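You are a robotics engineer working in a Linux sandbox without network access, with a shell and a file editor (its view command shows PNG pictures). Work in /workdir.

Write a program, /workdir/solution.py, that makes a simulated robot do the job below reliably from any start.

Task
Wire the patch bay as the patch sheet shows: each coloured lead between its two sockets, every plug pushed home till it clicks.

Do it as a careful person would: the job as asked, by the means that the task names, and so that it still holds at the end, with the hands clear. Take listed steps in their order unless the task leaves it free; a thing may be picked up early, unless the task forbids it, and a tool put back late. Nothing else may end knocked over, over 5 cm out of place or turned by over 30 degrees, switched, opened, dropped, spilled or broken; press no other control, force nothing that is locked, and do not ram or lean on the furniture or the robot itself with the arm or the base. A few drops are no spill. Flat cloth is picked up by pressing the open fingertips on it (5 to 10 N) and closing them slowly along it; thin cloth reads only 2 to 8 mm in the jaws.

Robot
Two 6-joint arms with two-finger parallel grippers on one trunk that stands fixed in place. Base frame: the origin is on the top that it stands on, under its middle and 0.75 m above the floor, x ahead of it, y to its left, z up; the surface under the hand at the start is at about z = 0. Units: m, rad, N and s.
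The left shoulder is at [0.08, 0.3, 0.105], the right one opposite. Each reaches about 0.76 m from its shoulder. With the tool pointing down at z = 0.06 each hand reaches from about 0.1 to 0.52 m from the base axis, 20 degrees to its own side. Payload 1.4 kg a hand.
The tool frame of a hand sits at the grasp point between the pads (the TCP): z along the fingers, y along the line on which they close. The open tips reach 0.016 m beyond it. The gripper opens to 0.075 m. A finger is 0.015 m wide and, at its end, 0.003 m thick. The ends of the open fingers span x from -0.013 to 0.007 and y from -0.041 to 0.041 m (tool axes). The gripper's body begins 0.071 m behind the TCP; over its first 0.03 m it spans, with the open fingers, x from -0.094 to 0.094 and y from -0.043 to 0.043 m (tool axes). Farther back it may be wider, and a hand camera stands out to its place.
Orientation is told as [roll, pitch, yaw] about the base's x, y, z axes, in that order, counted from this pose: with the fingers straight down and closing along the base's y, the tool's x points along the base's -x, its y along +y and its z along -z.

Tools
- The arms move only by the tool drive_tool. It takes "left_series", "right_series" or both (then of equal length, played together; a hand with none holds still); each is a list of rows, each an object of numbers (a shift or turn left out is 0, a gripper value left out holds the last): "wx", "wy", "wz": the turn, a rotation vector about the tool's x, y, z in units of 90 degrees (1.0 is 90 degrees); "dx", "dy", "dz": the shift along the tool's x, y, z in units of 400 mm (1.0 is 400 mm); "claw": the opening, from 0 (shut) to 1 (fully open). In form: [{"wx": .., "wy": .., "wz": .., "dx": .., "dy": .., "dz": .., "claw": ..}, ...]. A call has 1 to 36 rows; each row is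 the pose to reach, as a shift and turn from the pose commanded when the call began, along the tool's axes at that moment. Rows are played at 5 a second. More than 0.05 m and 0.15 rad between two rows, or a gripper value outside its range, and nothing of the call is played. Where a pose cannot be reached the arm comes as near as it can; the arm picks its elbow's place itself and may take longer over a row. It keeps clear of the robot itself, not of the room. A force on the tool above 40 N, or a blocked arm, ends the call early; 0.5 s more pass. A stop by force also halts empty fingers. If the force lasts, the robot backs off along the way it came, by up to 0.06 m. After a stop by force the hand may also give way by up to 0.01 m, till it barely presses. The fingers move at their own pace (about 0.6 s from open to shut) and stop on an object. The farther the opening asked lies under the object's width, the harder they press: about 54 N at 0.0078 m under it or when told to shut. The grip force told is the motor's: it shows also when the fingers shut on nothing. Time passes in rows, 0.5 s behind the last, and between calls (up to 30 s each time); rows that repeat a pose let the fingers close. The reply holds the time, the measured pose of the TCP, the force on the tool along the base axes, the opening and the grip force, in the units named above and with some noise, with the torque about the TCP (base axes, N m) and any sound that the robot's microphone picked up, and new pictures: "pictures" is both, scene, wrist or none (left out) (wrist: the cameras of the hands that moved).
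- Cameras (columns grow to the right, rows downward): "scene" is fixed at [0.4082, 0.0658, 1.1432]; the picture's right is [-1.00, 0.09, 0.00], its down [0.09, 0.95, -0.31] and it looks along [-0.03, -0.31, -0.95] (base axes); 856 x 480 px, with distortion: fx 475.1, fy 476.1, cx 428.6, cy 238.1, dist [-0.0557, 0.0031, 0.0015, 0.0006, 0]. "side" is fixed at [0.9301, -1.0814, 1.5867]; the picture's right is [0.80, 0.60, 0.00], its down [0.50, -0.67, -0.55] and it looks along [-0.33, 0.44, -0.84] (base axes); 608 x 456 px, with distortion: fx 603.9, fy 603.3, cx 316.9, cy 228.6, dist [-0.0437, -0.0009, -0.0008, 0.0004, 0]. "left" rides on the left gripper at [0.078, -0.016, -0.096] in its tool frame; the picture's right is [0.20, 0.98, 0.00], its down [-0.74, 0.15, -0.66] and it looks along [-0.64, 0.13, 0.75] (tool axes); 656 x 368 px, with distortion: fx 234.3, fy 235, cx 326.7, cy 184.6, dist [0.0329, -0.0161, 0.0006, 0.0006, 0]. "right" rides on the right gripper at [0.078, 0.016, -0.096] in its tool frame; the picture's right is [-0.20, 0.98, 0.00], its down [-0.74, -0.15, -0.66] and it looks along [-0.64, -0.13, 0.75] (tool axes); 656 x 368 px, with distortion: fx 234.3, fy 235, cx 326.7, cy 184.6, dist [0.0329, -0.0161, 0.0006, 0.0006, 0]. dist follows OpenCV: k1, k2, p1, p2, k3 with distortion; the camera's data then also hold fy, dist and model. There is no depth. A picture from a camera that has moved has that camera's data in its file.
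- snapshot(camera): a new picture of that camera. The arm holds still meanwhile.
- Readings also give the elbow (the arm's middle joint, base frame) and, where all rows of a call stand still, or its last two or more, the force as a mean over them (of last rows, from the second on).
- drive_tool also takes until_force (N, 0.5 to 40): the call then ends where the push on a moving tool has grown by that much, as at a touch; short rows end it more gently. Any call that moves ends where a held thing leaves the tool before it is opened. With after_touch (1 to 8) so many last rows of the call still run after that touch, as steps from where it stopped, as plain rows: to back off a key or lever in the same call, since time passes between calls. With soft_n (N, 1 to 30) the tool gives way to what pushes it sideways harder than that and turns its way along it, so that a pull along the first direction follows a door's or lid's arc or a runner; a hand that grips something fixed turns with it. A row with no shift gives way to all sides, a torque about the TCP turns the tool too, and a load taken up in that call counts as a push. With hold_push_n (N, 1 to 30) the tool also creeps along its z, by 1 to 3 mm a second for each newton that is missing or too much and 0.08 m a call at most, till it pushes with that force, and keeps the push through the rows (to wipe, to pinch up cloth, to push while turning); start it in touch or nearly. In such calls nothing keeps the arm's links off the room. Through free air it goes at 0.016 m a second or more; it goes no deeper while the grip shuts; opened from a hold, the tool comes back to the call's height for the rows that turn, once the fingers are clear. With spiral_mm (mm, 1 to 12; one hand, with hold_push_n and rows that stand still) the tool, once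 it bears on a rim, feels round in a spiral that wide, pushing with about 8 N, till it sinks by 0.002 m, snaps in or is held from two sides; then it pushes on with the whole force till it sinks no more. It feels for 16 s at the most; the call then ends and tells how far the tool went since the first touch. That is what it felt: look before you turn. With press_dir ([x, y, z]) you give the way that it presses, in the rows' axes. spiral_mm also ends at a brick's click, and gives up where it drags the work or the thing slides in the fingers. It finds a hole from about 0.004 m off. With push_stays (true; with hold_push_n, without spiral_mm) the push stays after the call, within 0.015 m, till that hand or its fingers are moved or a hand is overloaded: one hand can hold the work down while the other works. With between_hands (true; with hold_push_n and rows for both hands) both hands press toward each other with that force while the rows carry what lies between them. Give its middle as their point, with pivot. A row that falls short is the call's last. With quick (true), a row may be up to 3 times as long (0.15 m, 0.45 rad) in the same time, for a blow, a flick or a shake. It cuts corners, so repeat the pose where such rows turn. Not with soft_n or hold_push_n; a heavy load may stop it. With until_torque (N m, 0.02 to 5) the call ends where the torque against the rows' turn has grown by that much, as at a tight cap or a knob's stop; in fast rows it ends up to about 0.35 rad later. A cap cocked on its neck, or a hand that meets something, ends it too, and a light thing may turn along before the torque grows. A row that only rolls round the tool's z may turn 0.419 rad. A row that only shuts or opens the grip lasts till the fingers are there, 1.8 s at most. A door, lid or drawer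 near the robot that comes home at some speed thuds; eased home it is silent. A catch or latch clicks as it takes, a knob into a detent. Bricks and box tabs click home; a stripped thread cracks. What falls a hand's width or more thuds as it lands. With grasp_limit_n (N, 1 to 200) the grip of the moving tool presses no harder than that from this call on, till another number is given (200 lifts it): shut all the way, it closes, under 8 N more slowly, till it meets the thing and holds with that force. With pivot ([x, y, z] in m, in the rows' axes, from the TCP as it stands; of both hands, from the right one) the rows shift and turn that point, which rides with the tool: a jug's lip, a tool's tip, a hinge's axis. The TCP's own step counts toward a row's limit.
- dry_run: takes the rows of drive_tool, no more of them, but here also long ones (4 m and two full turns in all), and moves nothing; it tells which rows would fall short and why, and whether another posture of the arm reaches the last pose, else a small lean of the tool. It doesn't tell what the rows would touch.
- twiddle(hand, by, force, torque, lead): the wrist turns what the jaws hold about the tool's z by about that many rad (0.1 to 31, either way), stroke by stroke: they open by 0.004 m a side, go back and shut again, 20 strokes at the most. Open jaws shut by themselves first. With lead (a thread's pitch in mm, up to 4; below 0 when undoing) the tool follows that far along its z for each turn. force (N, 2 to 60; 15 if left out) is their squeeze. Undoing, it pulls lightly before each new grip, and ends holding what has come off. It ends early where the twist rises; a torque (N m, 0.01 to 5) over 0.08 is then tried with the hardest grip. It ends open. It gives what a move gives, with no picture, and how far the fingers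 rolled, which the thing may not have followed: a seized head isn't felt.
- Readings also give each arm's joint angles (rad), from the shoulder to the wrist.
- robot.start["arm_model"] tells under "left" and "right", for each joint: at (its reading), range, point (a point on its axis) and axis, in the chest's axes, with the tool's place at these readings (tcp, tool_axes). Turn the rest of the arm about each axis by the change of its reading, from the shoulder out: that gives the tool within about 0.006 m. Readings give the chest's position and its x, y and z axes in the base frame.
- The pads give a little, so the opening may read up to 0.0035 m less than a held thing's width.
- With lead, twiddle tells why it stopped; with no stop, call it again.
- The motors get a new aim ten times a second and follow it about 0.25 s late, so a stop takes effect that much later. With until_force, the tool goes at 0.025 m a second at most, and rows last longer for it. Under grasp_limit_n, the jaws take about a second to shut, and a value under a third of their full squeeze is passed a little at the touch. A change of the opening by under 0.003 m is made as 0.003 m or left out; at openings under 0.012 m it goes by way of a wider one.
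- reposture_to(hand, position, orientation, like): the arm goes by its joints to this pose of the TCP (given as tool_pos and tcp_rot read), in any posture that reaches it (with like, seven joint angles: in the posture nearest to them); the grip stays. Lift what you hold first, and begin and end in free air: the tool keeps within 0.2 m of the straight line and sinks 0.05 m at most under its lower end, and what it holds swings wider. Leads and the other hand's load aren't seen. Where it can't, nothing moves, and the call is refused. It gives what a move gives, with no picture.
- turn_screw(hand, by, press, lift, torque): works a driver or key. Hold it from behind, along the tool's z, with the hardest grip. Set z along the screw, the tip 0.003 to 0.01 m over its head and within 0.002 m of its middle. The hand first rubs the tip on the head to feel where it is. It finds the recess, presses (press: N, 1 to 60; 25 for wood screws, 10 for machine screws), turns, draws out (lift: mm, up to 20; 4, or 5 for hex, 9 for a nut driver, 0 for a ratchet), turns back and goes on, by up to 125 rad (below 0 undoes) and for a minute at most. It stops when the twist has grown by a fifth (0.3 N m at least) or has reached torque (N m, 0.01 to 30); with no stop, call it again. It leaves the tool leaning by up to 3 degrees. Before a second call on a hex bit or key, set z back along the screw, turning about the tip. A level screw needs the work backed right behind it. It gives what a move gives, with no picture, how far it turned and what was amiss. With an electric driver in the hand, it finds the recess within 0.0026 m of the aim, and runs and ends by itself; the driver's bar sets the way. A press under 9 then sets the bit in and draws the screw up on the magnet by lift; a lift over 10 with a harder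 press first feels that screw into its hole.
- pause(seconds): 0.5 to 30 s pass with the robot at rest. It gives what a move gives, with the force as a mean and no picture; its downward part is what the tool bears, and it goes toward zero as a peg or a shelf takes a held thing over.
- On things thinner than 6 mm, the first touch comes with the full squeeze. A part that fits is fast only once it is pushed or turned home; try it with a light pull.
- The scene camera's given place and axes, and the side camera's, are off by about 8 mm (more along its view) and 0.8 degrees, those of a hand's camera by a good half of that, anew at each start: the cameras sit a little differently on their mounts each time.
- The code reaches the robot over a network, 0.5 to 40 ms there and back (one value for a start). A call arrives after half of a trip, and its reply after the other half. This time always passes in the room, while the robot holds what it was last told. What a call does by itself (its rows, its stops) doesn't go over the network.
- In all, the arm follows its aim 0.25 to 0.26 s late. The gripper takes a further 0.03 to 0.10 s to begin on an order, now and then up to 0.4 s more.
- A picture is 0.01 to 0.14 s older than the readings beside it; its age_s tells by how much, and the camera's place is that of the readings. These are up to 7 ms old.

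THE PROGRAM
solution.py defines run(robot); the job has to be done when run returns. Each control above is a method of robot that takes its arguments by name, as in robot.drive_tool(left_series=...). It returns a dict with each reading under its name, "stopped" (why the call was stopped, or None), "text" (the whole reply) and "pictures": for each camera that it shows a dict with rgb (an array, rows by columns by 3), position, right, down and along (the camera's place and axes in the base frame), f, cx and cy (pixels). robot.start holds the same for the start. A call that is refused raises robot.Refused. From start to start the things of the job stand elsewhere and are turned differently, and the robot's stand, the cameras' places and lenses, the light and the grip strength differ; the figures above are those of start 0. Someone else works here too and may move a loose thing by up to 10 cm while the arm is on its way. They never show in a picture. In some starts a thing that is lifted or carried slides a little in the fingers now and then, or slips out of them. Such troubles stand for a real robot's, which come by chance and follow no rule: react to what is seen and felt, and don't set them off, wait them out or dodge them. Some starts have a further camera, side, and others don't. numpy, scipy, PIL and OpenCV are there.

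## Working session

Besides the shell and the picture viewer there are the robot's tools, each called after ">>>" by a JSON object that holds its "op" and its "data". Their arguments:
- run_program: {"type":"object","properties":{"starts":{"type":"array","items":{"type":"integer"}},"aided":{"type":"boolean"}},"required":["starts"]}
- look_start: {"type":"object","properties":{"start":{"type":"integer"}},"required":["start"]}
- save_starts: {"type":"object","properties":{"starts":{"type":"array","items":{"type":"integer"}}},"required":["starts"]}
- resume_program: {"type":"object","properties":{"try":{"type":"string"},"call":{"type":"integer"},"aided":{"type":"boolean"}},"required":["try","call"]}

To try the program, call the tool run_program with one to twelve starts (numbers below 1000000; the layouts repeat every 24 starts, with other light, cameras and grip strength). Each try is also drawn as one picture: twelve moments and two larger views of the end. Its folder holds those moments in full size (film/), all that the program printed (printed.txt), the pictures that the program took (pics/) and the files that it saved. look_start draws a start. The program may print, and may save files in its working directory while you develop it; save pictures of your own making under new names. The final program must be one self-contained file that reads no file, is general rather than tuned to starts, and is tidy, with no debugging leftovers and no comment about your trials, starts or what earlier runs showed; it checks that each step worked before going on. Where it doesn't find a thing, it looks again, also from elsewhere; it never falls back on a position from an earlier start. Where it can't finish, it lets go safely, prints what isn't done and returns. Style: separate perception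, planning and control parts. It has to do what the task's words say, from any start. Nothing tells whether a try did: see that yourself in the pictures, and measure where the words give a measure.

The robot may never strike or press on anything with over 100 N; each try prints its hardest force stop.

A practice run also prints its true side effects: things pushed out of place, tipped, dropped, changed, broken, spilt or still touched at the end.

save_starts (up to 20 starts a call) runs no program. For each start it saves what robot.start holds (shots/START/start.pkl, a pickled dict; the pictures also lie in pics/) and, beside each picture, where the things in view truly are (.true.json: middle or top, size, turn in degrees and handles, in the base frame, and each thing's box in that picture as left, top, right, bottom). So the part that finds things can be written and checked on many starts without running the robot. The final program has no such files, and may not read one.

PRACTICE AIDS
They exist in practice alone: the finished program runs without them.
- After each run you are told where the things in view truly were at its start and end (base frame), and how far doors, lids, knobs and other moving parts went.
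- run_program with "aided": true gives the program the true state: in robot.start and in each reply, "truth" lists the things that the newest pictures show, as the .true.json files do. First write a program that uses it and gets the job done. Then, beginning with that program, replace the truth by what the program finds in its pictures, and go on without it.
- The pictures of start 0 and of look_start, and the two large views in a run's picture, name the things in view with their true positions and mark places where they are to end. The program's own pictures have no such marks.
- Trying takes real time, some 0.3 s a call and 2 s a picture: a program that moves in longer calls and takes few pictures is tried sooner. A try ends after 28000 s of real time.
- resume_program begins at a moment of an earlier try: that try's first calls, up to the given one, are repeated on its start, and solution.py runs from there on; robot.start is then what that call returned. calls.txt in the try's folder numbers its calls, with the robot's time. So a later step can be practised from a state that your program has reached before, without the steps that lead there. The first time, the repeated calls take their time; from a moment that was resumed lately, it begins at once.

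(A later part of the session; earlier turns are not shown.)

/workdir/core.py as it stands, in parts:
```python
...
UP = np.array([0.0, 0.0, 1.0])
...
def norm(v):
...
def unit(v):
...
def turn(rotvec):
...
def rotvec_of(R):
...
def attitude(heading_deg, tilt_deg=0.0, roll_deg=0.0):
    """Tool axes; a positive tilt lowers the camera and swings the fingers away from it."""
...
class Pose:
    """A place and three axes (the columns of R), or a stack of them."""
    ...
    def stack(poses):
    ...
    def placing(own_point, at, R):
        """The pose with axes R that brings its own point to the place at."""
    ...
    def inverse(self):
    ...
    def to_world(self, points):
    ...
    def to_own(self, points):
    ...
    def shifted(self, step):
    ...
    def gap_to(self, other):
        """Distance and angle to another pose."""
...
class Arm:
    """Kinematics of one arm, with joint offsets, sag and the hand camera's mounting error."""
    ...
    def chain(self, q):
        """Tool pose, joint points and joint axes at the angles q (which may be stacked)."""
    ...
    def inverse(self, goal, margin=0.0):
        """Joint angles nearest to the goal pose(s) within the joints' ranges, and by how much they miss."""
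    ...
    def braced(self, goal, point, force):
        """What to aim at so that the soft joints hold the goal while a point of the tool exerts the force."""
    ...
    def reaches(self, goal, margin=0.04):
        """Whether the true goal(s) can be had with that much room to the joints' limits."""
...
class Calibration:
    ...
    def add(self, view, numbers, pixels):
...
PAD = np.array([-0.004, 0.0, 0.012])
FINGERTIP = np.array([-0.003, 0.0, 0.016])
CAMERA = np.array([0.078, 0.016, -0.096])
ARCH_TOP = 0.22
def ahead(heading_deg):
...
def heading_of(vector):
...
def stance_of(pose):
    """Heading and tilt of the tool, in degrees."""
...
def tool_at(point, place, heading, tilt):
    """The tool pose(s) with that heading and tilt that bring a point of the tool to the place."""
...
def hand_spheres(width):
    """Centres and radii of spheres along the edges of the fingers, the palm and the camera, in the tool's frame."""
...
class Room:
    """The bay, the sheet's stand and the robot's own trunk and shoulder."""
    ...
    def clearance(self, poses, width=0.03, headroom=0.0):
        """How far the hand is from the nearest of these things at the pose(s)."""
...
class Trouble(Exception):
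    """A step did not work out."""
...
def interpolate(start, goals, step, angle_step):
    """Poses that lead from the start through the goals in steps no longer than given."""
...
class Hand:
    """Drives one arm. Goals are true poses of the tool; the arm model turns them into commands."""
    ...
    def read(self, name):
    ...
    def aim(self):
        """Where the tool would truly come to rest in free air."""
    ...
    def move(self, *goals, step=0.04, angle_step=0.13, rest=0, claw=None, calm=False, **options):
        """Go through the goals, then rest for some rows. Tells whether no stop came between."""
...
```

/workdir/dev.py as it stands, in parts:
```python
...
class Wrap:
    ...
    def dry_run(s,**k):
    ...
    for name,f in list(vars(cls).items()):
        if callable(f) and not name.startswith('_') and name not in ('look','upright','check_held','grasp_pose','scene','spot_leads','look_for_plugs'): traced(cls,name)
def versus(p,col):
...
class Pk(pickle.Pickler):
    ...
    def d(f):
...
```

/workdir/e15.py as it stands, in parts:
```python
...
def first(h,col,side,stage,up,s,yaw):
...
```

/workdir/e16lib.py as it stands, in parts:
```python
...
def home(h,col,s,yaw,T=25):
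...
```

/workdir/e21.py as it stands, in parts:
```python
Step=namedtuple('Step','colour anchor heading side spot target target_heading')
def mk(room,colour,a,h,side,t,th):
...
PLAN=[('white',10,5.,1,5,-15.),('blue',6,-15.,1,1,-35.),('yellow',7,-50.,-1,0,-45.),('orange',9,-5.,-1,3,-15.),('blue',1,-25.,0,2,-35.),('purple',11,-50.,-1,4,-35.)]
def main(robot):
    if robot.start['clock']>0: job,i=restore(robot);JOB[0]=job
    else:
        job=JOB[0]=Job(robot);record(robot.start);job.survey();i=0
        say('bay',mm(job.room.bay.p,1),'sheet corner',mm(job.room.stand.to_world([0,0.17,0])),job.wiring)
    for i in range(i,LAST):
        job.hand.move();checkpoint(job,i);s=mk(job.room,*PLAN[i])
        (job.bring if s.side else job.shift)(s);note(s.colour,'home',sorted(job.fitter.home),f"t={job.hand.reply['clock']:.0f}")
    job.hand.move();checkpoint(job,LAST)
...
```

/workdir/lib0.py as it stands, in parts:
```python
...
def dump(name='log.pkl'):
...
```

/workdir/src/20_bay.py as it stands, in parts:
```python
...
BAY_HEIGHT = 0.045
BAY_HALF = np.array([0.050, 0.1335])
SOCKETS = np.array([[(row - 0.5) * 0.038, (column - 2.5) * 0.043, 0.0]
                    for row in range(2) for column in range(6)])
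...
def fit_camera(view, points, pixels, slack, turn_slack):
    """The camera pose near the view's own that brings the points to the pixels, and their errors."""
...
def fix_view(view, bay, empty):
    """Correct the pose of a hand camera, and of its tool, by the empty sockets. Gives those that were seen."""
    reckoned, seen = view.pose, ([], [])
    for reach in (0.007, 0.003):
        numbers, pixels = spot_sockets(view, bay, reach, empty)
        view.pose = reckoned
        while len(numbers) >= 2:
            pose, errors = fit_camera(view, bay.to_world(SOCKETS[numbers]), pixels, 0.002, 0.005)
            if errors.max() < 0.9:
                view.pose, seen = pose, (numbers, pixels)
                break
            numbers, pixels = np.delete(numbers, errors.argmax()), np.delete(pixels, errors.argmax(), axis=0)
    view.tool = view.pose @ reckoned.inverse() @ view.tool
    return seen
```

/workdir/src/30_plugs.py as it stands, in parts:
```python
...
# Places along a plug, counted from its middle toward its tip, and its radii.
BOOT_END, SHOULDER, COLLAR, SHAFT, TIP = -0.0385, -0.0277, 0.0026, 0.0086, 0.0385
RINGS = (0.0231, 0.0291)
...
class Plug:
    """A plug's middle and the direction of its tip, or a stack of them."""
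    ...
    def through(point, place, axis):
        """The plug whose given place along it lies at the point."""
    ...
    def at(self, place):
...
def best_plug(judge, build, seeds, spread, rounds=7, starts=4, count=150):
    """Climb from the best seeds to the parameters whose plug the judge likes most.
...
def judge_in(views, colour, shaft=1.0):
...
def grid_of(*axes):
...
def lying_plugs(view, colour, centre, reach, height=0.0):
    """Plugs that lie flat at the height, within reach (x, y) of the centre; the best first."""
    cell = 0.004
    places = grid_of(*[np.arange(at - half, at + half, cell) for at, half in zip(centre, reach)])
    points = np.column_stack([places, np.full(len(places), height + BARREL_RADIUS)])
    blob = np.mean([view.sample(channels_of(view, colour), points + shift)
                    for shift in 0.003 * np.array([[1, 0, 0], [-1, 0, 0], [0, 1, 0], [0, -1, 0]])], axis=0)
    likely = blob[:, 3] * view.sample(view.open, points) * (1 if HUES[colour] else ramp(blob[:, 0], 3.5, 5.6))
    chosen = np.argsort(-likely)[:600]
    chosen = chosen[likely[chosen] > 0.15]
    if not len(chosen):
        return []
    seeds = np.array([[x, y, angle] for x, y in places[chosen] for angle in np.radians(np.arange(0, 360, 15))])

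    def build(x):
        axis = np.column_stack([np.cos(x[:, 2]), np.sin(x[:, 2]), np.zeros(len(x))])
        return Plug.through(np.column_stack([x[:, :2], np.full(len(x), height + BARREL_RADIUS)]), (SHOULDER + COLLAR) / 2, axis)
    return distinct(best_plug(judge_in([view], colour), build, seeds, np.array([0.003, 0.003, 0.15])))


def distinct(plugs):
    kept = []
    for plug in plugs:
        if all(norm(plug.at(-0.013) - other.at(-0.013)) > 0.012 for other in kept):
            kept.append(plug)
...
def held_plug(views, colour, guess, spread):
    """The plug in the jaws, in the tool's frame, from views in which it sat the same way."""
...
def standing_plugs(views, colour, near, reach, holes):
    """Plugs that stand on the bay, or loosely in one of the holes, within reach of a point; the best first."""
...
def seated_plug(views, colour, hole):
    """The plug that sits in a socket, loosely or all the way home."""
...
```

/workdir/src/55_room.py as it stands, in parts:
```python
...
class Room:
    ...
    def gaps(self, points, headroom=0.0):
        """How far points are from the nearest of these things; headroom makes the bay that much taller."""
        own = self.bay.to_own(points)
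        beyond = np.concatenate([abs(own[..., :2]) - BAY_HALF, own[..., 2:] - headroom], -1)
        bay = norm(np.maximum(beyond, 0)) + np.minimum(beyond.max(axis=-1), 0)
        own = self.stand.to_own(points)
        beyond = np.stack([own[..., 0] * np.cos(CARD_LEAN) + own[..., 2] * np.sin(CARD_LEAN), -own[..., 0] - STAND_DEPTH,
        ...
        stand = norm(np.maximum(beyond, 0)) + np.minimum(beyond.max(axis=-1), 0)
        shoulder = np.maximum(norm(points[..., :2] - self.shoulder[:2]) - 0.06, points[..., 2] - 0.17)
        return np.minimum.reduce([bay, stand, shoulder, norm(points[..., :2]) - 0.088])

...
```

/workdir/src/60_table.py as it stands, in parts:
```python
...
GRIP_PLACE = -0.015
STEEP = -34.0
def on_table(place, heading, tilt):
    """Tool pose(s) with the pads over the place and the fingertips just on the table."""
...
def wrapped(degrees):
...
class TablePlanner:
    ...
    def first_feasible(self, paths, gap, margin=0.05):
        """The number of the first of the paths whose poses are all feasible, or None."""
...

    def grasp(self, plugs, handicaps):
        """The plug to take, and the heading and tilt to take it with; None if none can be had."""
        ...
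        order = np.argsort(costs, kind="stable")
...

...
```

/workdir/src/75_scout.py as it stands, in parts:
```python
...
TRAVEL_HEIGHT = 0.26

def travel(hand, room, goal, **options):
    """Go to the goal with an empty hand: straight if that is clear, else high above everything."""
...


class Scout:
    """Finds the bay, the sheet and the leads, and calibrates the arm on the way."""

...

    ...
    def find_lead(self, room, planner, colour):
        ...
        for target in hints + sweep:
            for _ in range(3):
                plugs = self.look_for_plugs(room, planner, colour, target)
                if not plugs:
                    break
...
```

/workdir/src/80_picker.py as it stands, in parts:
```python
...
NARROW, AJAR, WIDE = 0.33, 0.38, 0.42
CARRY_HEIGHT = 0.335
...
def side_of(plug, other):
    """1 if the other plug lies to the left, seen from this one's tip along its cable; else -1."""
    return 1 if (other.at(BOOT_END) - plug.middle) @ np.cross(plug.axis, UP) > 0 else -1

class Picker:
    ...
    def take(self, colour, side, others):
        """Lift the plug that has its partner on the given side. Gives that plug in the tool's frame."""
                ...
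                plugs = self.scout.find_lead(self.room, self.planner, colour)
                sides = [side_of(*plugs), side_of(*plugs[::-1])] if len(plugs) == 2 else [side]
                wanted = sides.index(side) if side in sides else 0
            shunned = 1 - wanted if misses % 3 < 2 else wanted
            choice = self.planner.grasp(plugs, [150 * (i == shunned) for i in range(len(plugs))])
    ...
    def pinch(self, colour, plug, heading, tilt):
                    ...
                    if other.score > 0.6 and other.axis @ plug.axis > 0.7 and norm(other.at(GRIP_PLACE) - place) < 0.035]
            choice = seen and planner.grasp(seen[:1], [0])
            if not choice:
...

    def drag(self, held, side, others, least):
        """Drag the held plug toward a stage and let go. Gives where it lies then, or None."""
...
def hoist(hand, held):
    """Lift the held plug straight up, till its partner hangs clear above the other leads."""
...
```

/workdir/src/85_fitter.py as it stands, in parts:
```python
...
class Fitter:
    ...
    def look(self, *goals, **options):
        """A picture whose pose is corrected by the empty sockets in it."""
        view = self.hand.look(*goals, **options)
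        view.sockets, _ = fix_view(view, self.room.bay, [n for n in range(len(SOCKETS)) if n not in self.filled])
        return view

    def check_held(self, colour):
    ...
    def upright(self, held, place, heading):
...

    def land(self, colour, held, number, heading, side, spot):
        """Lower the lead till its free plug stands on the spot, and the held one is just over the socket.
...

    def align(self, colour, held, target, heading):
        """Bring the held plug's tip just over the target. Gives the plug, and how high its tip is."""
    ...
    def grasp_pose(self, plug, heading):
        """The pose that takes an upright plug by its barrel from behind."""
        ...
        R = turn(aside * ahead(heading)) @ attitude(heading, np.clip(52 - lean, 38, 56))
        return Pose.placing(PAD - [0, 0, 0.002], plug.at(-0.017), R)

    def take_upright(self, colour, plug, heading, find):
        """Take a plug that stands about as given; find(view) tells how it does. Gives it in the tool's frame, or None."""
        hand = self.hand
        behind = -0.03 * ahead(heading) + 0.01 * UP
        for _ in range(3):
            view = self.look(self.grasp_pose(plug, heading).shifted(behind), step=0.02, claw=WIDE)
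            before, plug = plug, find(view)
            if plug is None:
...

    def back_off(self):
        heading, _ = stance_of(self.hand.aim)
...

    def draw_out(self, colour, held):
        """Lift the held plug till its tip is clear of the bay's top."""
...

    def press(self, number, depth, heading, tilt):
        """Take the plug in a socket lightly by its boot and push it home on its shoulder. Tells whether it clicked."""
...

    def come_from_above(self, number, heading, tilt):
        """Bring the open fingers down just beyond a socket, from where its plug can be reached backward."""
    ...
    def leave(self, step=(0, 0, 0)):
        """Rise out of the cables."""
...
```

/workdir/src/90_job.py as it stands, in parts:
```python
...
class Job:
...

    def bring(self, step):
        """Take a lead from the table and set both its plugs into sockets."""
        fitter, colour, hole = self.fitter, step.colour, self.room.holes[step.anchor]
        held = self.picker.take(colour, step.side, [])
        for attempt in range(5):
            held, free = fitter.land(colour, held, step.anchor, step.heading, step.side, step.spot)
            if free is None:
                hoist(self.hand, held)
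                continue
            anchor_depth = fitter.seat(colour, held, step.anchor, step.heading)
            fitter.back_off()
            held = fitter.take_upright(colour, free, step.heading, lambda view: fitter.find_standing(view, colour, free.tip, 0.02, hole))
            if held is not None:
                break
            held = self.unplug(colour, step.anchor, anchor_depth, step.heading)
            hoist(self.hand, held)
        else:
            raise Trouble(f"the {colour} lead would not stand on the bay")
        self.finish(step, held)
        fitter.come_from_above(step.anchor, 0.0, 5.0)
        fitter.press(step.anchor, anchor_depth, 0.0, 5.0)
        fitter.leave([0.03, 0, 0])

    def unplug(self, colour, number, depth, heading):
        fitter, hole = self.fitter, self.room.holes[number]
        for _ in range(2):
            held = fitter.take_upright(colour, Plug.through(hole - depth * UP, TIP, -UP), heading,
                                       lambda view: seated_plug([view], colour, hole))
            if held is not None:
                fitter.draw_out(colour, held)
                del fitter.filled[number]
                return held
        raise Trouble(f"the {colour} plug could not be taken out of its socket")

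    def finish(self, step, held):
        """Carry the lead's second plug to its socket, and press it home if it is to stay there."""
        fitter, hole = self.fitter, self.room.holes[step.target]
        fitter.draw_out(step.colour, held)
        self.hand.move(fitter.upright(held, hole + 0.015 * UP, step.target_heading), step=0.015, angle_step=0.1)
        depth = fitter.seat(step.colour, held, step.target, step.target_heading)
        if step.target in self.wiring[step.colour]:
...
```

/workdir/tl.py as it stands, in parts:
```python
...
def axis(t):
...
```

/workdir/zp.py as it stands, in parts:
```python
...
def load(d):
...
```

```bash
cd /workdir; python3 - <<'EOF'
def sub(f,a,b):
    s=open(f).read();assert s.count(a)==1,(f,a,s.count(a));open(f,'w').write(s.replace(a,b))
def between(f,a,b,new):
    s=open(f).read();i=s.index(a);j=s.index(b,i) if b else len(s);open(f,'w').write(s[:i]+new+s[j:])
# flip check
sub('src/30_plugs.py',"""    return distinct(best_plug(judge_in([view], colour), build, seeds, np.array([0.003, 0.003, 0.15])))


def distinct(plugs):
    kept = []
    for plug in plugs:
""","""    judge, spread = judge_in([view], colour), np.array([0.003, 0.003, 0.15])
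    plugs = distinct(best_plug(judge, build, seeds, spread))
    flips = [np.append(plug.at(-0.011)[:2], np.arctan2(-plug.axis[1], -plug.axis[0])) for plug in plugs[:3]]
    return distinct(plugs + [best_plug(judge, build, flip[None], spread)[0] for flip in flips])


def distinct(plugs):
    \"\"\"The best of the plugs in each place, the best of all first.\"\"\"
    kept = []
    for plug in sorted(plugs, key=lambda plug: -plug.score):
""")
# a single socket may fix a view, if it is where it is expected
sub('src/20_bay.py',"""        while len(numbers) >= 2:
            pose, errors = fit_camera(view, bay.to_world(SOCKETS[numbers]), pixels, 0.002, 0.005)
            if errors.max() < 0.9:
""","""        while len(numbers):
            pose, errors = fit_camera(view, bay.to_world(SOCKETS[numbers]), pixels, 0.002, 0.005)
            if errors.max() < 0.9 and (len(numbers) > 1 or norm(pose.p - reckoned.p) < 0.0025):
""")
sub('src/80_picker.py',"other.at(BOOT_END) - plug.middle","other.at(GRIP_PLACE) - plug.middle")
sub('src/80_picker.py',"""                sides = [side_of(*plugs), side_of(*plugs[::-1])] if len(plugs) == 2 else [side]
                wanted = sides.index(side) if side in sides else 0
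""","""                wanted = int(len(plugs) == 2 and side_of(*plugs) != side)
""")
between('src/60_table.py',"    def grasp(self","    def drag(self",'''    def grasp(self, plugs, handicaps, about=None):
        """The plug to take, and the heading and tilt to take it with; None if none can be had.

        Where the hand is over the plug already, about is its heading, and it has to stay near that.
        """
        tries = grid_of(np.arange(len(plugs)), [0, -9, 9, 180], np.append([STEEP, STEEP + 1.5], np.arange(STEEP + 3, 35, 4)))
        which, skew, tilts = tries[:, 0].astype(int), tries[:, 1], tries[:, 2]
        headings = wrapped(np.array([heading_of(-plug.axis) for plug in plugs])[which] + skew)
        costs = np.array(handicaps)[which] + abs(skew) + tilts + 20 * (tilts > STEEP + 3)
        order = np.argsort(costs, kind="stable")
        if about is not None:
            order = order[abs(wrapped(headings[order] - about)) < 50]
        poses = on_table(np.array([plug.at(GRIP_PLACE) for plug in plugs])[which[order]], headings[order], tilts[order])
        best = self.first_feasible(poses[:, None], *((0.005, 0.05) if about is None else (0.002, 0.04)))
        return None if best is None else (plugs[which[order[best]]], headings[order[best]], tilts[order[best]])

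''')
sub('src/80_picker.py',"planner.grasp(seen[:1], [0])","planner.grasp(seen[:1], [0], heading)")
between('src/75_scout.py',"def travel(","class Scout",'''def overhead(hand, room, pose):
    """The place, heading and tilt of a pose high over the given one. The heading does not wrap within the wrist's range."""
    heading, _ = stance_of(pose)
    place = pose.to_world(PAD) * [1, 1, 0] + TRAVEL_HEIGHT * UP
    bearing = heading_of(place - room.shoulder)
    tries = grid_of(np.arange(0.0, 0.2, 0.02), np.arange(-40.0, 61.0, 5.0))
    tries = tries[np.argsort(500 * tries[:, 0] + abs(tries[:, 1] - 20 * np.cos(np.radians(heading - bearing))))]
    places = place + tries[:, :1] * ahead(bearing)
    poses = tool_at(PAD, places, heading, tries[:, 1])
    best = int((hand.arm.reaches(poses, 0.05) & (room.clearance(poses) > 0.02)).argmax())
    return np.append(places[best], [bearing + wrapped(heading - bearing), tries[best, 1]])


def travel(hand, room, goal, **options):
    """Go to the goal with an empty hand: straight if that is clear, else high above everything."""
    start = hand.aim
    line = Pose.stack([start] + interpolate(start, [goal], 0.02, 0.1))
    gaps = room.clearance(line, 0.04, ARCH_TOP - BAY_HEIGHT)
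    way = []
    if gaps.min() < np.clip(min(gaps[0], gaps[-1]) - 0.002, 0.0, 0.015) or start.gap_to(goal)[1] > 1.2:
        stations = np.linspace(overhead(hand, room, start), overhead(hand, room, goal), 5)
        stations[1:-1, 0] = np.maximum(stations[1:-1, 0], room.bay.p[0] - 0.02)
        way = list(tool_at(PAD, stations[:, :3], stations[:, 3], stations[:, 4]))
    return hand.move(*way, goal, **options)


''')
between('src/85_fitter.py',"    def land(self","    def align(self",'''    def land(self, colour, held, number, heading, spot, side):
        """Lower the lead till its free plug stands on the spot, and the held one is just over the socket.

        Gives the held plug as it sits now, and the free plug if that stands.
        """
        hand, hole = self.hand, self.room.holes[number]
        above = spot - 0.006 * ahead(heading) - side * 0.043 * ahead(heading + 90)
        hand.move(self.upright(held, above * [1, 1, 0] + CARRY_HEIGHT * UP, heading), step=0.03, calm=True)
        for attempt in range(3):
            self.check_held(colour)
            hand.move(self.upright(held, above + 0.035 * UP, heading), step=0.02, calm=True)
            view = self.look(self.upright(held, hole + 0.02 * UP, heading), self.upright(held, hole + 0.012 * UP, heading), step=0.012)
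            self.check_held(colour)
            held, free = held_plug([view], colour, held, 0.004), self.find_standing(view, colour, spot, 0.035, hole)
            if free is None or free.lean < 13 + 3 * attempt or attempt == 2:
                return held, free
            above = above + 0.7 * (free.at(BOOT_END) - free.tip) * [1, 1, 0]
            tip = self.room.bay.to_own(free.tip + 0.7 * (free.at(BOOT_END) - free.tip) * [1, 1, 0])
            above -= self.room.bay.R @ np.append(tip[:2] - np.clip(tip[:2], 0.012 - BAY_HALF, BAY_HALF - 0.012), 0)
            hand.move(self.upright(held, above + 0.09 * UP, heading), step=0.02, calm=True)

    def find_standing(self, view, colour, spot, reach, shun):
        """The plug that stands on the bay or in a socket within reach of the spot, other than that over shun."""
        plugs = standing_plugs([view], colour, spot, reach, self.room.holes[self.empty()])
        plugs = [plug for plug in plugs if plug.score > 0.8 and plug.lean < 40 and norm((plug.middle - shun)[:2]) > 0.018]
        return plugs[0] if plugs else None

    def seat(self, colour, held, number, heading):
        """Set the held plug into the socket, as far as its first catch, and let go. Gives it as it sits."""
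        hand, hole = self.hand, self.room.holes[number]
        for ahead_by, left_by in self.PROBING:
            target = hole + ahead_by * ahead(heading) + left_by * ahead(heading + 90)
            held, height = self.align(colour, held, target, heading)
            top = hand.aim
            depth = self.push_in(held, height, heading)
            self.check_held(colour)
            if depth > 0.006:
                self.filled[number] = colour
                hand.move(hand.pose, step=0.02)
                return seated_plug([self.look(claw=NARROW)], colour, hole)
            hand.move(top.shifted(0.005 * UP), step=0.01)
        raise Trouble(f"the {colour} plug would not go into its socket")

    def push_in(self, held, height, heading):
        """Lower the held plug with a growing push, rocking it where it binds. Gives how deep it went."""
        hand = self.hand
        top, start, sunk = hand.aim, hand.pose.to_world(held.tip)[2], 0.003
        mouth = held.at(TIP - 0.005)
        for force, rocks in ((1.5, 0), (2.0, 0), (4.0, 0), (6.0, 0), (6.0, 4), (7.0, 7)):
            goal = top.shifted(-(sunk + 0.005) * UP)
            leans = np.radians(rocks) * np.array([[1, 0], [-1, 0], [0, 0.5], [0, -0.5], [0, 0]] if rocks else [[0, 0]])
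            goals = [Pose.placing(mouth, goal.to_world(mouth), turn(lean @ [ahead(heading + 90), ahead(heading)]) @ goal.R) for lean in leans]
            hand.move(*(hand.arm.braced(goal, held.tip, -force * UP) for goal in goals), step=0.007, angle_step=0.05, rest=1)
            sunk = start - hand.pose.to_world(held.tip)[2]
            depth = sunk - height - 0.0005 * force
            if depth > 0.0155 or force > 1.5 and depth < 0.003:
                break
        return depth

''')
sub('src/85_fitter.py',"""        view.sockets, _ = fix_view(view, self.room.bay, [n for n in range(len(SOCKETS)) if n not in self.filled])
        return view
""","""        view.sockets, _ = fix_view(view, self.room.bay, self.empty())
        return view

    def empty(self):
        return [number for number in range(len(SOCKETS)) if number not in self.filled]
""")
sub('src/85_fitter.py',"Pose.placing(PAD - [0, 0, 0.002], plug.at(-0.017), R)","Pose.placing(PAD - [0, 0, 0.005], plug.at(GRIP_PLACE), R)")
sub('src/85_fitter.py',"""        behind = -0.03 * ahead(heading) + 0.01 * UP
        for _ in range(3):
            view = self.look(self.grasp_pose(plug, heading).shifted(behind), step=0.02, claw=WIDE)
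""","""        for _ in range(3):
            view = self.look(self.behind(self.grasp_pose(plug, heading), 0.032), step=0.02, claw=WIDE)
""")
between('src/85_fitter.py',"    def back_off(self","    def draw_out",'''    def behind(self, pose, distance):
        """The pose drawn back and a little up, with the camera raised where it would come too near the robot."""
        heading, _ = stance_of(pose)
        place = pose.to_world(PAD) - distance * ahead(heading) + 0.008 * UP
        poses = Pose.placing(PAD, place, turn(np.radians(np.arange(0, 45, 3))[:, None] * ahead(heading + 90)) @ pose.R)
        gaps = np.minimum(self.room.clearance(poses), 0.004)
        return poses[int(gaps.argmax())]

    def back_off(self):
        self.hand.move(self.behind(self.hand.aim, 0.028), step=0.02)

''')
between('src/85_fitter.py',"    def press(self","    def come_from_above",'''    def press(self, colour, number, plug, heading, tilt):
        """Take the plug in a socket lightly by its boot and push it home on its shoulder. Tells whether it clicked."""
        hand, hole = self.hand, self.room.holes[number]
        if not self.take_boot(colour, hole, plug, heading, tilt):
            return False
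        top, hand.heard = hand.pose, ""
        for force in (6, 14, 19, 24):
            sunk = top.p[2] - hand.pose.p[2]
            hand.move(hand.arm.braced(top.shifted(-(sunk + 0.004) * UP), FINGERTIP, -force * UP), step=0.012, rest=1)
            if "snap" in hand.heard:
                self.home.add(number)
                break
        hand.move(hand.pose, step=0.02)
        hand.move(claw=NARROW, rest=1, grasp_limit_n=200)
        return number in self.home

    def take_boot(self, colour, hole, plug, heading, tilt):
        """Close the fingertips lightly on the boot of a plug in a socket, and stand it straight."""
        hand = self.hand
        view = self.look(tool_at(FINGERTIP, plug.at(BOOT), heading, tilt), step=0.012, angle_step=0.1, claw=NARROW)
        for _ in range(3):
            seen = seated_plug([view], colour, hole)
            plug = seen if seen.score > 0.6 else plug
            for _ in range(2):
                error = plug.at(BOOT) - view.tool.to_world(FINGERTIP)
                if norm(error) > 0.0016:
                    view = self.look(hand.aim.shifted(error))
            hand.move(claw=0, rest=2, grasp_limit_n=6)
            if 0.0055 < hand.width < 0.0108:
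                if plug.lean > 2.5:
                    hand.move(hand.aim.shifted((hole - plug.at(BOOT)) * [1, 1, 0]), rest=1)
                return True
            plug = Plug(plug.middle + (0.005 if hand.width > 0.008 else -0.005) * UP, plug.axis)
            view = self.look(claw=NARROW, grasp_limit_n=200)
        return False

''')
sub('src/30_plugs.py',"BOOT_END, SHOULDER, COLLAR, SHAFT, TIP = -0.0385, -0.0277,","BOOT_END, BOOT, SHOULDER, COLLAR, SHAFT, TIP = -0.0385, -0.0345, -0.0277,")
between('src/90_job.py',"    def bring(self",None,'''    def bring(self, step):
        """Take a lead from the table and set both its plugs into sockets."""
        fitter, colour, hole = self.fitter, step.colour, self.room.holes[step.anchor]
        held = self.picker.take(colour, step.side, [])
        for attempt in range(3):
            held, free = fitter.land(colour, held, step.anchor, step.heading, step.spot, step.side)
            if free is None:
                hoist(self.hand, held)
                continue
            anchor = fitter.seat(colour, held, step.anchor, step.heading)
            fitter.back_off()
            held = fitter.take_upright(colour, free, step.take_heading, lambda view: fitter.find_standing(view, colour, free.tip, 0.02, hole))
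            if held is not None:
                break
            held = self.unplug(colour, step.anchor, anchor, step.heading)
            hoist(self.hand, held)
        else:
            raise Trouble(f"the {colour} lead would not stand on the bay")
        self.finish(step, held)
        fitter.come_from_above(step.anchor, 0.0, 5.0)
        for _ in range(2):
            if fitter.press(colour, step.anchor, anchor, 0.0, 5.0):
                break
        fitter.leave([0.03, 0, 0])

    def unplug(self, colour, number, plug, heading):
        fitter, hole = self.fitter, self.room.holes[number]
        for _ in range(2):
            held = fitter.take_upright(colour, plug, heading, lambda view: seated_plug([view], colour, hole))
            if held is not None:
                fitter.draw_out(colour, held)
                del fitter.filled[number]
                return held
        raise Trouble(f"the {colour} plug could not be taken out of its socket")

    def finish(self, step, held):
        """Carry the lead's second plug to its socket, and press it home if it is to stay there."""
        fitter, hole = self.fitter, self.room.holes[step.target]
        fitter.draw_out(step.colour, held)
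        self.hand.move(fitter.upright(held, hole + 0.015 * UP, step.target_heading), step=0.015, angle_step=0.1)
        plug = fitter.seat(step.colour, held, step.target, step.target_heading)
        if step.target in self.wiring[step.colour]:
            for _ in range(2):
                if fitter.press(step.colour, step.target, plug, step.target_heading / 2, 15.0):
                    break
        else:
            self.hand.move(tool_at(FINGERTIP, hole + 0.058 * UP, step.target_heading / 2, 15.0), step=0.012, angle_step=0.1)
        fitter.leave(-0.02 * ahead(step.target_heading))

    def shift(self, step):
        """Move a plug from the socket where it was parked to another."""
        hole = self.room.holes[step.anchor]
        travel(self.hand, self.room, tool_at(PAD, hole - 0.045 * ahead(step.heading) + 0.17 * UP, step.heading, 45.0), claw=WIDE)
        self.finish(step, self.unplug(step.colour, step.anchor, Plug.through(hole - 0.017 * UP, TIP, -UP), step.heading))


''')
sub('e21.py',"spot target target_heading","spot take_heading target target_heading")
between('e21.py',"def mk(","def main",'''def mk(room,colour,a,h,side,kh,t,th):
    if side==0: return Step(colour,a,h,0,None,kh,t,th)
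    spot=room.bay.to_own(room.holes[a]+side*0.057*ahead(h+90));spot[:2]=np.clip(spot[:2],-BAY_HALF+0.015,BAY_HALF-0.015)
    return Step(colour,a,h,side,room.bay.to_world(spot),kh,t,th)
PLAN=[('white',10,18.,1,5.,5,-5.),('blue',6,-15.,1,-20.,1,-35.),('yellow',7,-48.,-1,-45.,0,-45.),('orange',9,-5.,-1,-10.,3,-20.),('blue',1,-30.,0,0,2,-38.),('purple',11,-48.,-1,-35.,4,-30.)]
''')
sub('e21.py',"LAST=2","LAST=6")
sub('dev.py',"'scene','spot_leads'","'empty','behind','scene','spot_leads'")
EOF
python3 build.py dev.py e21.py; cat > t21.py <<'EOF'
from tl import *
s=start(0);arm=Arm(s,'right');bay=Pose([0.29,-0.2905,0.045]);print(arm.points[0])
held=Plug([0.0106,0,0.02],[0.82,0,0.57])
for name,stand in (('start0',Pose([0.183,-0.58,0])),('worst',Pose([0.189,-0.537,0]))):
    room=Room(bay,stand,arm.points[0]);print(name)
    for n in range(12):
        H=np.arange(-60,41,10.);print(n,[int(1000*min(room.clearance(tool_at(held.tip,room.holes[n]+dz*UP,h,55.)) for dz in (0.01,-0.018))) for h in H])
EOF
python3 t21.py
```

```text
undefined: []
[ 0.06  -0.3    0.064]
start0
0 [13, 8, -15, -15, -15, -15, -7, -25, -36, -29, -18]
1 [13, 25, -1, -15, -15, -15, -15, -3, -7, -29, -18]
2 [13, 25, 25, -2, -15, -15, -21, -19, -11, 11, -8]
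3 [18, 25, 25, 25, 3, -15, -15, -18, -18, -14, 12]
4 [25, 25, 25, 25, 25, 13, -13, -15, -15, -15, -9]
5 [25, 25, 25, 25, 25, 25, 25, 0, -15, -15, -15]
6 [3, 5, 16, 6, 1, 10, 7, -6, -3, 3, 14]
7 [3, 5, 16, 9, -6, -10, 0, 19, 3, 3, 14]
8 [3, 5, 16, 25, 3, -12, -15, -5, 15, 22, 17]
9 [9, 6, 16, 25, 25, 4, -11, -14, -3, 17, 25]
10 [25, 25, 25, 25, 25, 25, 11, -2, -5, 5, 25]
11 [25, 25, 25, 25, 25, 25, 25, 23, 11, 10, 22]
worst
0 [13, 8, -15, -15, -15, -18, -42, -44, -41, -34, -23]
1 [13, 25, -1, -15, -15, -15, -15, -25, -41, -34, -23]
2 [13, 25, 25, -2, -15, -15, -21, -19, -11, -31, -23]
3 [18, 25, 25, 25, 3, -15, -15, -18, -18, -14, -10]
4 [25, 25, 25, 25, 25, 13, -13, -15, -15, -15, -9]
5 [25, 25, 25, 25, 25, 25, 25, 0, -15, -15, -15]
6 [3, 5, 16, 6, 1, -4, -11, -11, -8, -1, 8]
7 [3, 5, 16, 9, -6, -10, 0, -11, -8, -1, 8]
8 [3, 5, 16, 25, 3, -12, -15, -5, 0, -1, 8]
9 [9, 6, 16, 25, 25, 4, -11, -14, -3, 17, 12]
10 [25, 25, 25, 25, 25, 25, 11, -2, -5, 5, 25]
11 [25, 25, 25, 25, 25, 25, 25, 23, 11, 10, 22]
```

```bash
cd /workdir; grep -l dry_run e*.py; grep -n -B3 -A12 "dry_run" $(grep -l dry_run e*.py | tail -1) | cut -c1-220 | head -50
```

```text
e12.py
4-    for P in poses:
5-        own=h.command.inverse()@P;v=np.concatenate([own.p/0.4,rotvec_of(own.R)/(np.pi/2)])
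6-        rows.append(dict(zip(("dx","dy","dz","wx","wy","wz"),v.tolist())))
7:    return h.robot.dry_run(right_series=rows)
8-PADP=np.array([-0.004,0,0.012])
9-def main(robot):
10-    h=Hand(robot,'right');h.move(Pose([0.33,h.pose.p[1],0.13],attitude(0,5)),Pose([0.36,-0.3,0.12],attitude(0,30)))
11-    S=Pose([0.290,-0.2905,0.045]).to_world(SOCKETS);out=[];yaws=(-55,-40,-25,-10,10,25,40,55)
12-    for T,ks in ((54,(6,7,9,10,11,0,2,3,4,5)),(42,(6,7,9,10,11,0,2,3,4,5))):
13-        say('tilt',T,yaws)
14-        for k in ks:
15-            o=''
16-            for yaw in yaws:
17-                G=Pose.placing(PADP,S[k]+[0,0,0.027],attitude(yaw,T));Fs=np.arange(0,28,2)
18-                P=[h.arm.braced(G,PADP,-F*UP) for F in Fs];r=dry(h,P)
19-                m=re.search(r'\(row (\d+): ([^;]*); short by ([\d.]+) m',r['text'])
```

```bash
cd /workdir; cat > e22.py <<'EOF'
def main(robot):
    h=Hand(robot,'right');h.move(Pose([0.33,h.pose.p[1],0.13],attitude(0,5)),Pose([0.38,-0.3,0.14],attitude(0,20)))
    rng=np.random.default_rng(int(abs(robot.start['right_tool_pos'][0])*1e4));out=[];base=h.arm.points[0]
    centres,radii=hand_spheres(0.03)
    while len(out)<330:
        hd,T=(rng.uniform(-60,45),rng.uniform(30,68)) if rng.random()<0.65 else (rng.uniform(-180,180),rng.uniform(-36,30))
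        P=tool_at(PAD,np.array([rng.uniform(0.12,0.32),rng.uniform(-0.48,-0.08),rng.uniform(0.06,0.13) if T>30 else rng.uniform(0.01,0.1)]),hd,T)
        pts=P.to_world(centres);g=(np.maximum(norm(pts[:,:2]-base[:2])-0.06,pts[:,2]-0.17)-radii).min();g2=(norm(pts[:,:2])-0.088-radii).min()
        if not -0.03<min(g,g2)<0.025: continue
        q,miss=h.arm.inverse(P,0.03)
        if miss>2e-4: continue
        away=unit((P.p-base)*[1,1,0]);mid=Pose(P.p+0.08*away,P.R)
        if h.arm.inverse(mid,0.03)[1]>2e-4: continue
        rows=[]
        for G in (Pose(h.command.p+[0,0,0],attitude(hd/2,T/2)),mid,P):
            own=h.command.inverse()@G;v=np.concatenate([own.p/0.4,rotvec_of(own.R)/(np.pi/2)]);rows.append(dict(zip(("dx","dy","dz","wx","wy","wz"),v.tolist())))
        try: t=robot.dry_run(right_series=rows)['text']
        except robot.Refused as e: t='refused '+str(e)
        out.append((P.p,P.R,q,mid.p,t))
    pickle.dump(out,open('dry.pkl','wb'))
EOF
python3 build.py dev.py e22.py
```

```text
undefined: []
```

>>> {"op": "run_program", "data": {"starts": [0,1]}}

```text
start 0: the program ran to its end; ended at 14 s after 331 calls; force stops 0; side effects: none; picture: runs/026_start0/film.png
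truly, at the start (base frame, m): purple patch lead middle [0.471, -0.582, 0.0]; purple jack plug middle [0.386, -0.638, 0.007], turned 109.0 degrees; purple jack plug middle [0.37, -0.593, 0.007], turned 109.0 degrees; yellow patch lead middle [0.346, -0.536, 0.004]; yellow jack plug middle [0.245, -0.524, 0.007], turned 69.0 degrees; yellow jack plug middle [0.262, -0.479, 0.007], turned 70.0 degrees; white patch lead middle [0.282, -0.039, 0.004]; white jack plug middle [0.205, -0.106, 0.007], turned 118.0 degrees; white jack plug middle [0.183, -0.064, 0.007], turned 118.0 degrees; blue patch lead middle [0.397, 0.014, 0.004]; blue jack plug middle [0.295, 0.008, 0.007], turned 80.0 degrees; blue jack plug middle [0.304, 0.055, 0.007], turned 79.0 degrees; orange patch lead middle [0.285, 0.09, 0.004]; orange jack plug middle [0.183, 0.075, 0.007], turned 83.0 degrees; orange jack plug middle [0.189, 0.122, 0.007], turned 83.0 degrees; patch sheet middle [0.11, -0.58, 0.107], turned 89.0 degrees
truly, at the end (base frame, m): purple patch lead middle [0.471, -0.582, 0.0]; purple jack plug middle [0.386, -0.638, 0.007], turned 109.0 degrees; purple jack plug middle [0.37, -0.593, 0.007], turned 109.0 degrees; yellow patch lead middle [0.346, -0.536, 0.004]; yellow jack plug middle [0.245, -0.524, 0.007], turned 69.0 degrees; yellow jack plug middle [0.262, -0.479, 0.007], turned 70.0 degrees; white patch lead middle [0.282, -0.039, 0.004]; white jack plug middle [0.205, -0.106, 0.007], turned 118.0 degrees; white jack plug middle [0.183, -0.064, 0.007], turned 118.0 degrees; blue patch lead middle [0.397, 0.014, 0.004]; blue jack plug middle [0.295, 0.008, 0.007], turned 80.0 degrees; blue jack plug middle [0.304, 0.055, 0.007], turned 79.0 degrees; orange patch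 lead middle [0.285, 0.09, 0.004]; orange jack plug middle [0.183, 0.075, 0.007], turned 83.0 degrees; orange jack plug middle [0.189, 0.122, 0.007], turned 83.0 degrees; burnt valve middle [0.2, 0.48, 0.044], turned 90.0 degrees

cpu 2

start 1: the program ran to its end; ended at 4 s after 331 calls; force stops 0; side effects: none; picture: runs/026_start1/film.png
truly, at the start (base frame, m): purple patch lead middle [0.362, -0.632, 0.004]; purple jack plug middle [0.261, -0.62, 0.007], turned 69.0 degrees; purple jack plug middle [0.278, -0.575, 0.007], turned 70.0 degrees; yellow patch lead middle [0.37, -0.487, 0.004]; yellow jack plug middle [0.271, -0.512, 0.007], turned 91.0 degrees; yellow jack plug middle [0.271, -0.464, 0.007], turned 91.0 degrees; white patch lead middle [0.248, -0.136, 0.005]; white jack plug middle [0.145, -0.153, 0.007], turned 74.0 degrees; white jack plug middle [0.158, -0.107, 0.007], turned 74.0 degrees; blue patch lead middle [0.333, -0.076, 0.004]; blue jack plug middle [0.239, -0.035, 0.007], turned 52.0 degrees; blue jack plug middle [0.269, 0.003, 0.007], turned 52.0 degrees; orange patch lead middle [0.306, 0.097, 0.004]; orange jack plug middle [0.204, 0.092, 0.007], turned 79.0 degrees; orange jack plug middle [0.213, 0.139, 0.007], turned 79.0 degrees; burnt valve middle [0.2, 0.48, 0.044], turned 90.0 degrees
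truly, at the end (base frame, m): purple patch lead middle [0.362, -0.632, 0.004]; purple jack plug middle [0.261, -0.62, 0.007], turned 69.0 degrees; purple jack plug middle [0.278, -0.575, 0.007], turned 70.0 degrees; yellow patch lead middle [0.37, -0.487, 0.004]; yellow jack plug middle [0.271, -0.512, 0.007], turned 91.0 degrees; yellow jack plug middle [0.271, -0.464, 0.007], turned 91.0 degrees; white patch lead middle [0.248, -0.136, 0.005]; white jack plug middle [0.145, -0.153, 0.007], turned 74.0 degrees; white jack plug middle [0.158, -0.107, 0.007], turned 74.0 degrees; blue patch lead middle [0.333, -0.076, 0.004]; blue jack plug middle [0.239, -0.035, 0.007], turned 52.0 degrees; blue jack plug middle [0.269, 0.003, 0.007], turned 52.0 degrees; orange patch lead middle [0.306, 0.097, 0.004]; orange jack plug middle [0.204, 0.092, 0.007], turned 79.0 degrees; orange jack plug middle [0.213, 0.139, 0.007], turned 79.0 degrees; burnt valve middle [0.2, 0.48, 0.044], turned 90.0 degrees

cpu 2
```

```bash
cd /workdir; cat > t22.py <<'EOF'
from tl import *
import re,collections
D=[x for i in (0,1) for x in pickle.load(open(f'runs/026_start{i}/dry.pkl','rb'))]
print(collections.Counter(re.sub(r'[\d.]+','N',t)[:150] for *_,t in D).most_common(8))
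X=[]
for p,R,q,mid,t in D:
    rows=re.findall(r'row (\d+)[^;]*?: ([^;]*);',t)
    if 'refused' in t or any(r[0]!='3' for r in rows): continue
    if rows and 'body' not in rows[0][1]: continue
    m=re.search(r'short by ([\d.]+) m',t);s=float(m[1]) if rows else 0
    X.append((Pose(p,R),q,s,unit(mid-p)))
print(len(X),sum(x[2]>0 for x in X))
pickle.dump([(x[0].p,x[0].R,*x[1:]) for x in X],open('dry2.pkl','wb'))
arm=Arm(start(0),'right');base=arm.points[0]
for P,q,s,a in sorted([x for x in X if x[2]>0],key=lambda x:stance_of(x[0])[1])[::5]:
    Q=P.shifted(a*s);c=Q.to_world(CAMERA);h,T=stance_of(P);_,pts,_=arm.chain(arm.inverse(Q)[0])
    print(f'h {h:.0f} T {T:.0f} s {s*1000:.0f}',(Q.p*1000).round(),'cam',((c-base*[1,1,0])*1000).round(),round(norm((c-base)[:2])*1000),'wrist',((pts[4]-base*[1,1,0])*1000).round(),round(norm((pts[4]-base)[:2])*1000))
EOF
python3 t22.py
```

```text
[('every row is in reach', 492), ("right hand would fall short: row N (row N: the arm would meet the robot's body; short by N m and N rad; no clear posture reaches the last pose from he", 134), ('right hand would fall short: row N, N (row N: joint N at its end (N is at the shoulder); short by N m and N rad; no clear posture reaches the last pos', 8), ('right hand would fall short: row N (row N: joint N at its end (N is at the shoulder); short by N m and N rad; another posture of the arm reaches the l', 6), ("right hand would fall short: row N, N (row N: the arm would meet the robot's body; short by N m and N rad; no clear posture reaches the last pose from", 5), ('right hand would fall short: row N, N (row N: joint N at its end (N is at the shoulder); short by N m and N rad; another posture of the arm reaches th', 5), ('right hand would fall short: row N, N, N (row N: joint N at its end (N is at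 the shoulder); short by N m and N rad; no clear posture reaches the last ', 4), ("right hand would fall short: row N, N (row N: the arm would meet the robot's body; short by N m and N rad; another posture of the arm reaches the last", 3)]
627 135
h 167 T -34 s 5 [ 172. -142.   32.] cam [120. 140. 155.] 184 wrist [-17. 225. 138.] 225
h 74 T -15 s 49 [ 159. -436.   53.] cam [  69. -181.  166.] 193 wrist [159. -71. 204.] 174
h -50 T -0 s 25 [ 175. -260.   73.] cam [ 77. 110. 169.] 134 wrist [183.   8. 239.] 183
h -126 T 7 s 10 [ 173. -375.   40.] cam [179. -11. 126.] 179 wrist [ 129. -120.  212.] 176
h 109 T 10 s 14 [ 170. -244.   79.] cam [126. -37. 160.] 131 wrist [139.  92. 252.] 166
h 117 T 21 s 50 [ 171. -226.   32.] cam [145. -29.  93.] 148 wrist [155.  73. 202.] 172
h 44 T 32 s 4 [ 168. -308.  100.] cam [ 13. -77. 141.] 78 wrist [106. -63. 271.] 123
h 37 T 34 s 14 [ 235. -186.   93.] cam [ 71.  57. 130.] 91 wrist [158.  99. 278.] 187
h -21 T 36 s 23 [ 259. -389.   72.] cam [ 93. -31. 103.] 98 wrist [169. -80. 255.] 187
h -9 T 38 s 30 [ 144. -191.   72.] cam [-33. 144. 100.] 147 wrist [ 22. 159. 230.] 160
h -8 T 39 s 9 [ 251. -399.   78.] cam [ 73. -65. 103.] 98 wrist [ 146. -107.  257.] 181
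h 44 T 42 s 15 [ 256. -212.   85.] cam [ 98.  14. 104.] 99 wrist [170.  40. 262.] 175
h -17 T 44 s 29 [ 246. -416.   75.] cam [ 74. -65.  91.] 98 wrist [ 130. -111.  252.] 171
h 32 T 45 s 10 [ 246. -269.  132.] cam [ 73. -19. 144.] 76 wrist [143. -18. 304.] 144
h 26 T 47 s 34 [ 278. -263.  100.] cam [100.  -3. 108.] 100 wrist [165.  -4. 273.] 165
h 26 T 49 s 15 [ 262. -306.  110.] cam [ 84. -45. 115.] 95 wrist [145. -59. 277.] 157
h 15 T 51 s 20 [ 185. -371.   72.] cam [  1. -88.  72.] 88 wrist [  37. -136.  211.] 141
h -30 T 52 s 14 [ 221. -329.  127.] cam [ 62.  46. 124.] 77 wrist [ 99.  32. 289.] 104
h 1 T 54 s 27 [ 184. -440.   66.] cam [   1. -127.   60.] 127 wrist [  21. -182.  205.] 183
h -8 T 55 s 28 [ 216. -414.   94.] cam [ 36. -81.  84.] 89 wrist [  59. -127.  249.] 140
h -5 T 57 s 8 [ 234. -252.  105.] cam [52. 75. 93.] 91 wrist [ 80.  77. 261.] 111
h 21 T 57 s 21 [ 231. -149.   71.] cam [ 51. 122.  57.] 132 wrist [ 75. 132. 228.] 152
h -27 T 58 s 7 [ 196. -463.  121.] cam [ 34. -93. 105.] 99 wrist [  38. -135.  275.] 140
h -31 T 59 s 6 [ 247. -395.   88.] cam [ 91. -18.  69.] 92 wrist [103. -39. 244.] 110
h -9 T 61 s 19 [ 219. -462.   74.] cam [  41. -127.   52.] 134 wrist [  44. -174.  215.] 179
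h -31 T 64 s 9 [ 237. -417.   96.] cam [ 82. -41.  69.] 91 wrist [ 81. -60. 245.] 101
h -7 T 66 s 55 [ 238. -439.   72.] cam [  61. -110.   40.] 125 wrist [  55. -150.  208.] 160
```

```bash
cd /workdir; cat > t23.py <<'EOF'
from tl import *
X=pickle.load(open('dry2.pkl','rb'));P=Pose([x[0] for x in X],[x[1] for x in X]);hit=np.array([x[3]>0 for x in X]);base=np.array([0.06,-0.3])
c,r=hand_spheres(0.075);W=P.to_world(c)
def gap(R1,z1,R2,z2,RT):
    d=norm(W[...,:2]-base)
    def cyl(R,z): b=np.stack([d-R,W[...,2]-z],-1);return norm(np.maximum(b,0))+np.minimum(b.max(-1),0)
    return (np.minimum.reduce([cyl(R1,z1),cyl(R2,z2),norm(W[...,:2])-RT])-r).min(-1)
best=[]
for R1 in (0.06,0.065,0.07,0.075):
  for z1 in (0.09,0.1,0.11,0.12,0.13,0.15):
    for R2,z2 in ((0,0),(0.1,0.02),(0.11,0.03),(0.1,0.04),(0.05,0.15)):
      for RT in (0.06,0.088,0.1):
        g=gap(R1,z1,R2,z2,RT);best.append((3*np.sum(hit&(g>0))+np.sum(~hit&(g<0)),np.sum(hit&(g>0)),np.sum(~hit&(g<0)),R1,z1,R2,z2,RT))
for b in sorted(best)[:6]: print(b)
g=gap(0.06,0.17,0,0,0.088);print('old',np.sum(hit&(g>0)),np.sum(~hit&(g<0)))
g=gap(*sorted(best)[0][3:])
for i in np.flatnonzero(hit&(g>0.001)): print('miss',np.round(stance_of(P[i])),(P.p[i]*1000).round(),((P[i].to_world(CAMERA)-[0.06,-0.3,0])*1000).round(),round(g[i]*1000),X[i][3])
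for i in np.flatnonzero(~hit&(g<-0.008)): print('false',np.round(stance_of(P[i])),(P.p[i]*1000).round(),((P[i].to_world(CAMERA)-[0.06,-0.3,0])*1000).round(),round(g[i]*1000))
EOF
python3 t23.py
```

```text
(np.int64(90), np.int64(10), np.int64(60), 0.06, 0.12, 0.1, 0.04, 0.06)
(np.int64(90), np.int64(14), np.int64(48), 0.06, 0.11, 0.1, 0.04, 0.06)
(np.int64(100), np.int64(7), np.int64(79), 0.06, 0.13, 0.1, 0.04, 0.06)
(np.int64(101), np.int64(8), np.int64(77), 0.06, 0.13, 0.11, 0.03, 0.06)
(np.int64(101), np.int64(14), np.int64(59), 0.06, 0.12, 0.11, 0.03, 0.06)
(np.int64(101), np.int64(18), np.int64(47), 0.06, 0.11, 0.11, 0.03, 0.06)
old 8 178
miss [-5. 36.] [ 188. -333.  135.] [ 11.  -6. 167.] 22 0.038
miss [69. 23.] [ 175. -275.   89.] [ 61. -71. 147.] 3 0.004
miss [44. 32.] [ 164. -308.  100.] [  9. -77. 141.] 1 0.004
miss [167. -34.] [ 169. -146.   32.] [117. 136. 155.] 18 0.005
miss [36. 35.] [ 177. -263.  133.] [ 12. -20. 166.] 21 0.039
miss [-14.  37.] [ 173. -364.  136.] [  0. -19. 165.] 20 0.037
miss [-21.  32.] [ 170. -357.  127.] [  7.   0. 166.] 22 0.051
miss [-71.  -7.] [ 175. -264.   70.] [108. 104. 175.] 5 0.004
miss [-3. 58.] [ 195. -226.   89.] [13. 96. 73.] 4 0.035
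false [-53.  38.] [ 184. -362.   85.] [ 65.  44. 112.] -9
false [42. 66.] [ 272. -248.   84.] [113. -17.  53.] -16
false [-31.  46.] [ 181. -312.  115.] [ 23.  65. 126.] -14
false [-9. 59.] [ 268. -413.   69.] [ 90. -77.  51.] -15
false [17. 56.] [ 288. -281.   64.] [106.  -2.  54.] -15
false [ 1. 34.] [ 236. -250.   72.] [ 58.  65. 108.] -8
false [-39.  42.] [ 196. -349.  118.] [ 51.  39. 136.] -10
false [40. 63.] [ 250. -277.   72.] [ 87. -42.  46.] -24
false [-61.   6.] [ 158. -373.   36.] [ 69.  12. 123.] -15
false [40. 63.] [ 280. -197.   75.] [117.  39.  49.] -14
false [12. 35.] [ 208. -363.   92.] [ 28. -72. 126.] -10
false [29. 68.] [ 271. -320.   72.] [ 99. -64.  36.] -15
false [-9. 60.] [ 280. -273.   67.] [102.  61.  47.] -16
false [-48.  65.] [ 240. -360.   86.] [111.  40.  56.] -8
false [101.  -7.] [121. -88.  83.] [ 58. 145. 189.] -19
false [42. 67.] [ 268. -221.   93.] [110.  11.  58.] -13
false [28. 42.] [ 225. -186.  108.] [ 49.  72. 127.] -8
false [20. 63.] [ 255. -330.   71.] [ 76. -56.  46.] -24
false [-2. 39.] [ 174. -395.   98.] [ -7. -76. 122.] -10
false [35. 63.] [ 279. -239.   78.] [111.   4.  52.] -18
false [27. 65.] [ 265. -291.   75.] [ 91. -32.  45.] -26
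```

```bash
cd /workdir; sed -i 's/- 0.06, points\[..., 2\] - 0.17)/- 0.06, points[..., 2] - 0.135)/' src/55_room.py; python3 build.py dev.py e21.py; python3 t21.py | tail -12
```

```text
undefined: []
0 [13, 19, 19, 6, -1, -18, -42, -44, -41, -34, -23]
1 [13, 25, 19, 10, -7, -15, -12, -25, -41, -34, -23]
2 [13, 25, 25, 19, 5, -11, -21, -19, -7, -31, -23]
3 [18, 25, 25, 25, 19, 9, -6, -18, -18, -5, -10]
4 [25, 25, 25, 25, 25, 19, 19, 4, -8, -8, 2]
5 [25, 25, 25, 25, 25, 25, 25, 19, 19, 9, 8]
6 [3, 5, 16, 19, 16, -4, -11, -11, -8, -1, 8]
7 [3, 5, 16, 19, 19, 19, 4, -11, -8, -1, 8]
8 [3, 5, 16, 25, 19, 19, 16, 17, 0, -1, 8]
9 [9, 6, 16, 25, 25, 19, 19, 17, 19, 19, 12]
10 [25, 25, 25, 25, 25, 25, 19, 19, 19, 19, 25]
11 [25, 25, 25, 25, 25, 25, 25, 23, 19, 19, 22]
```

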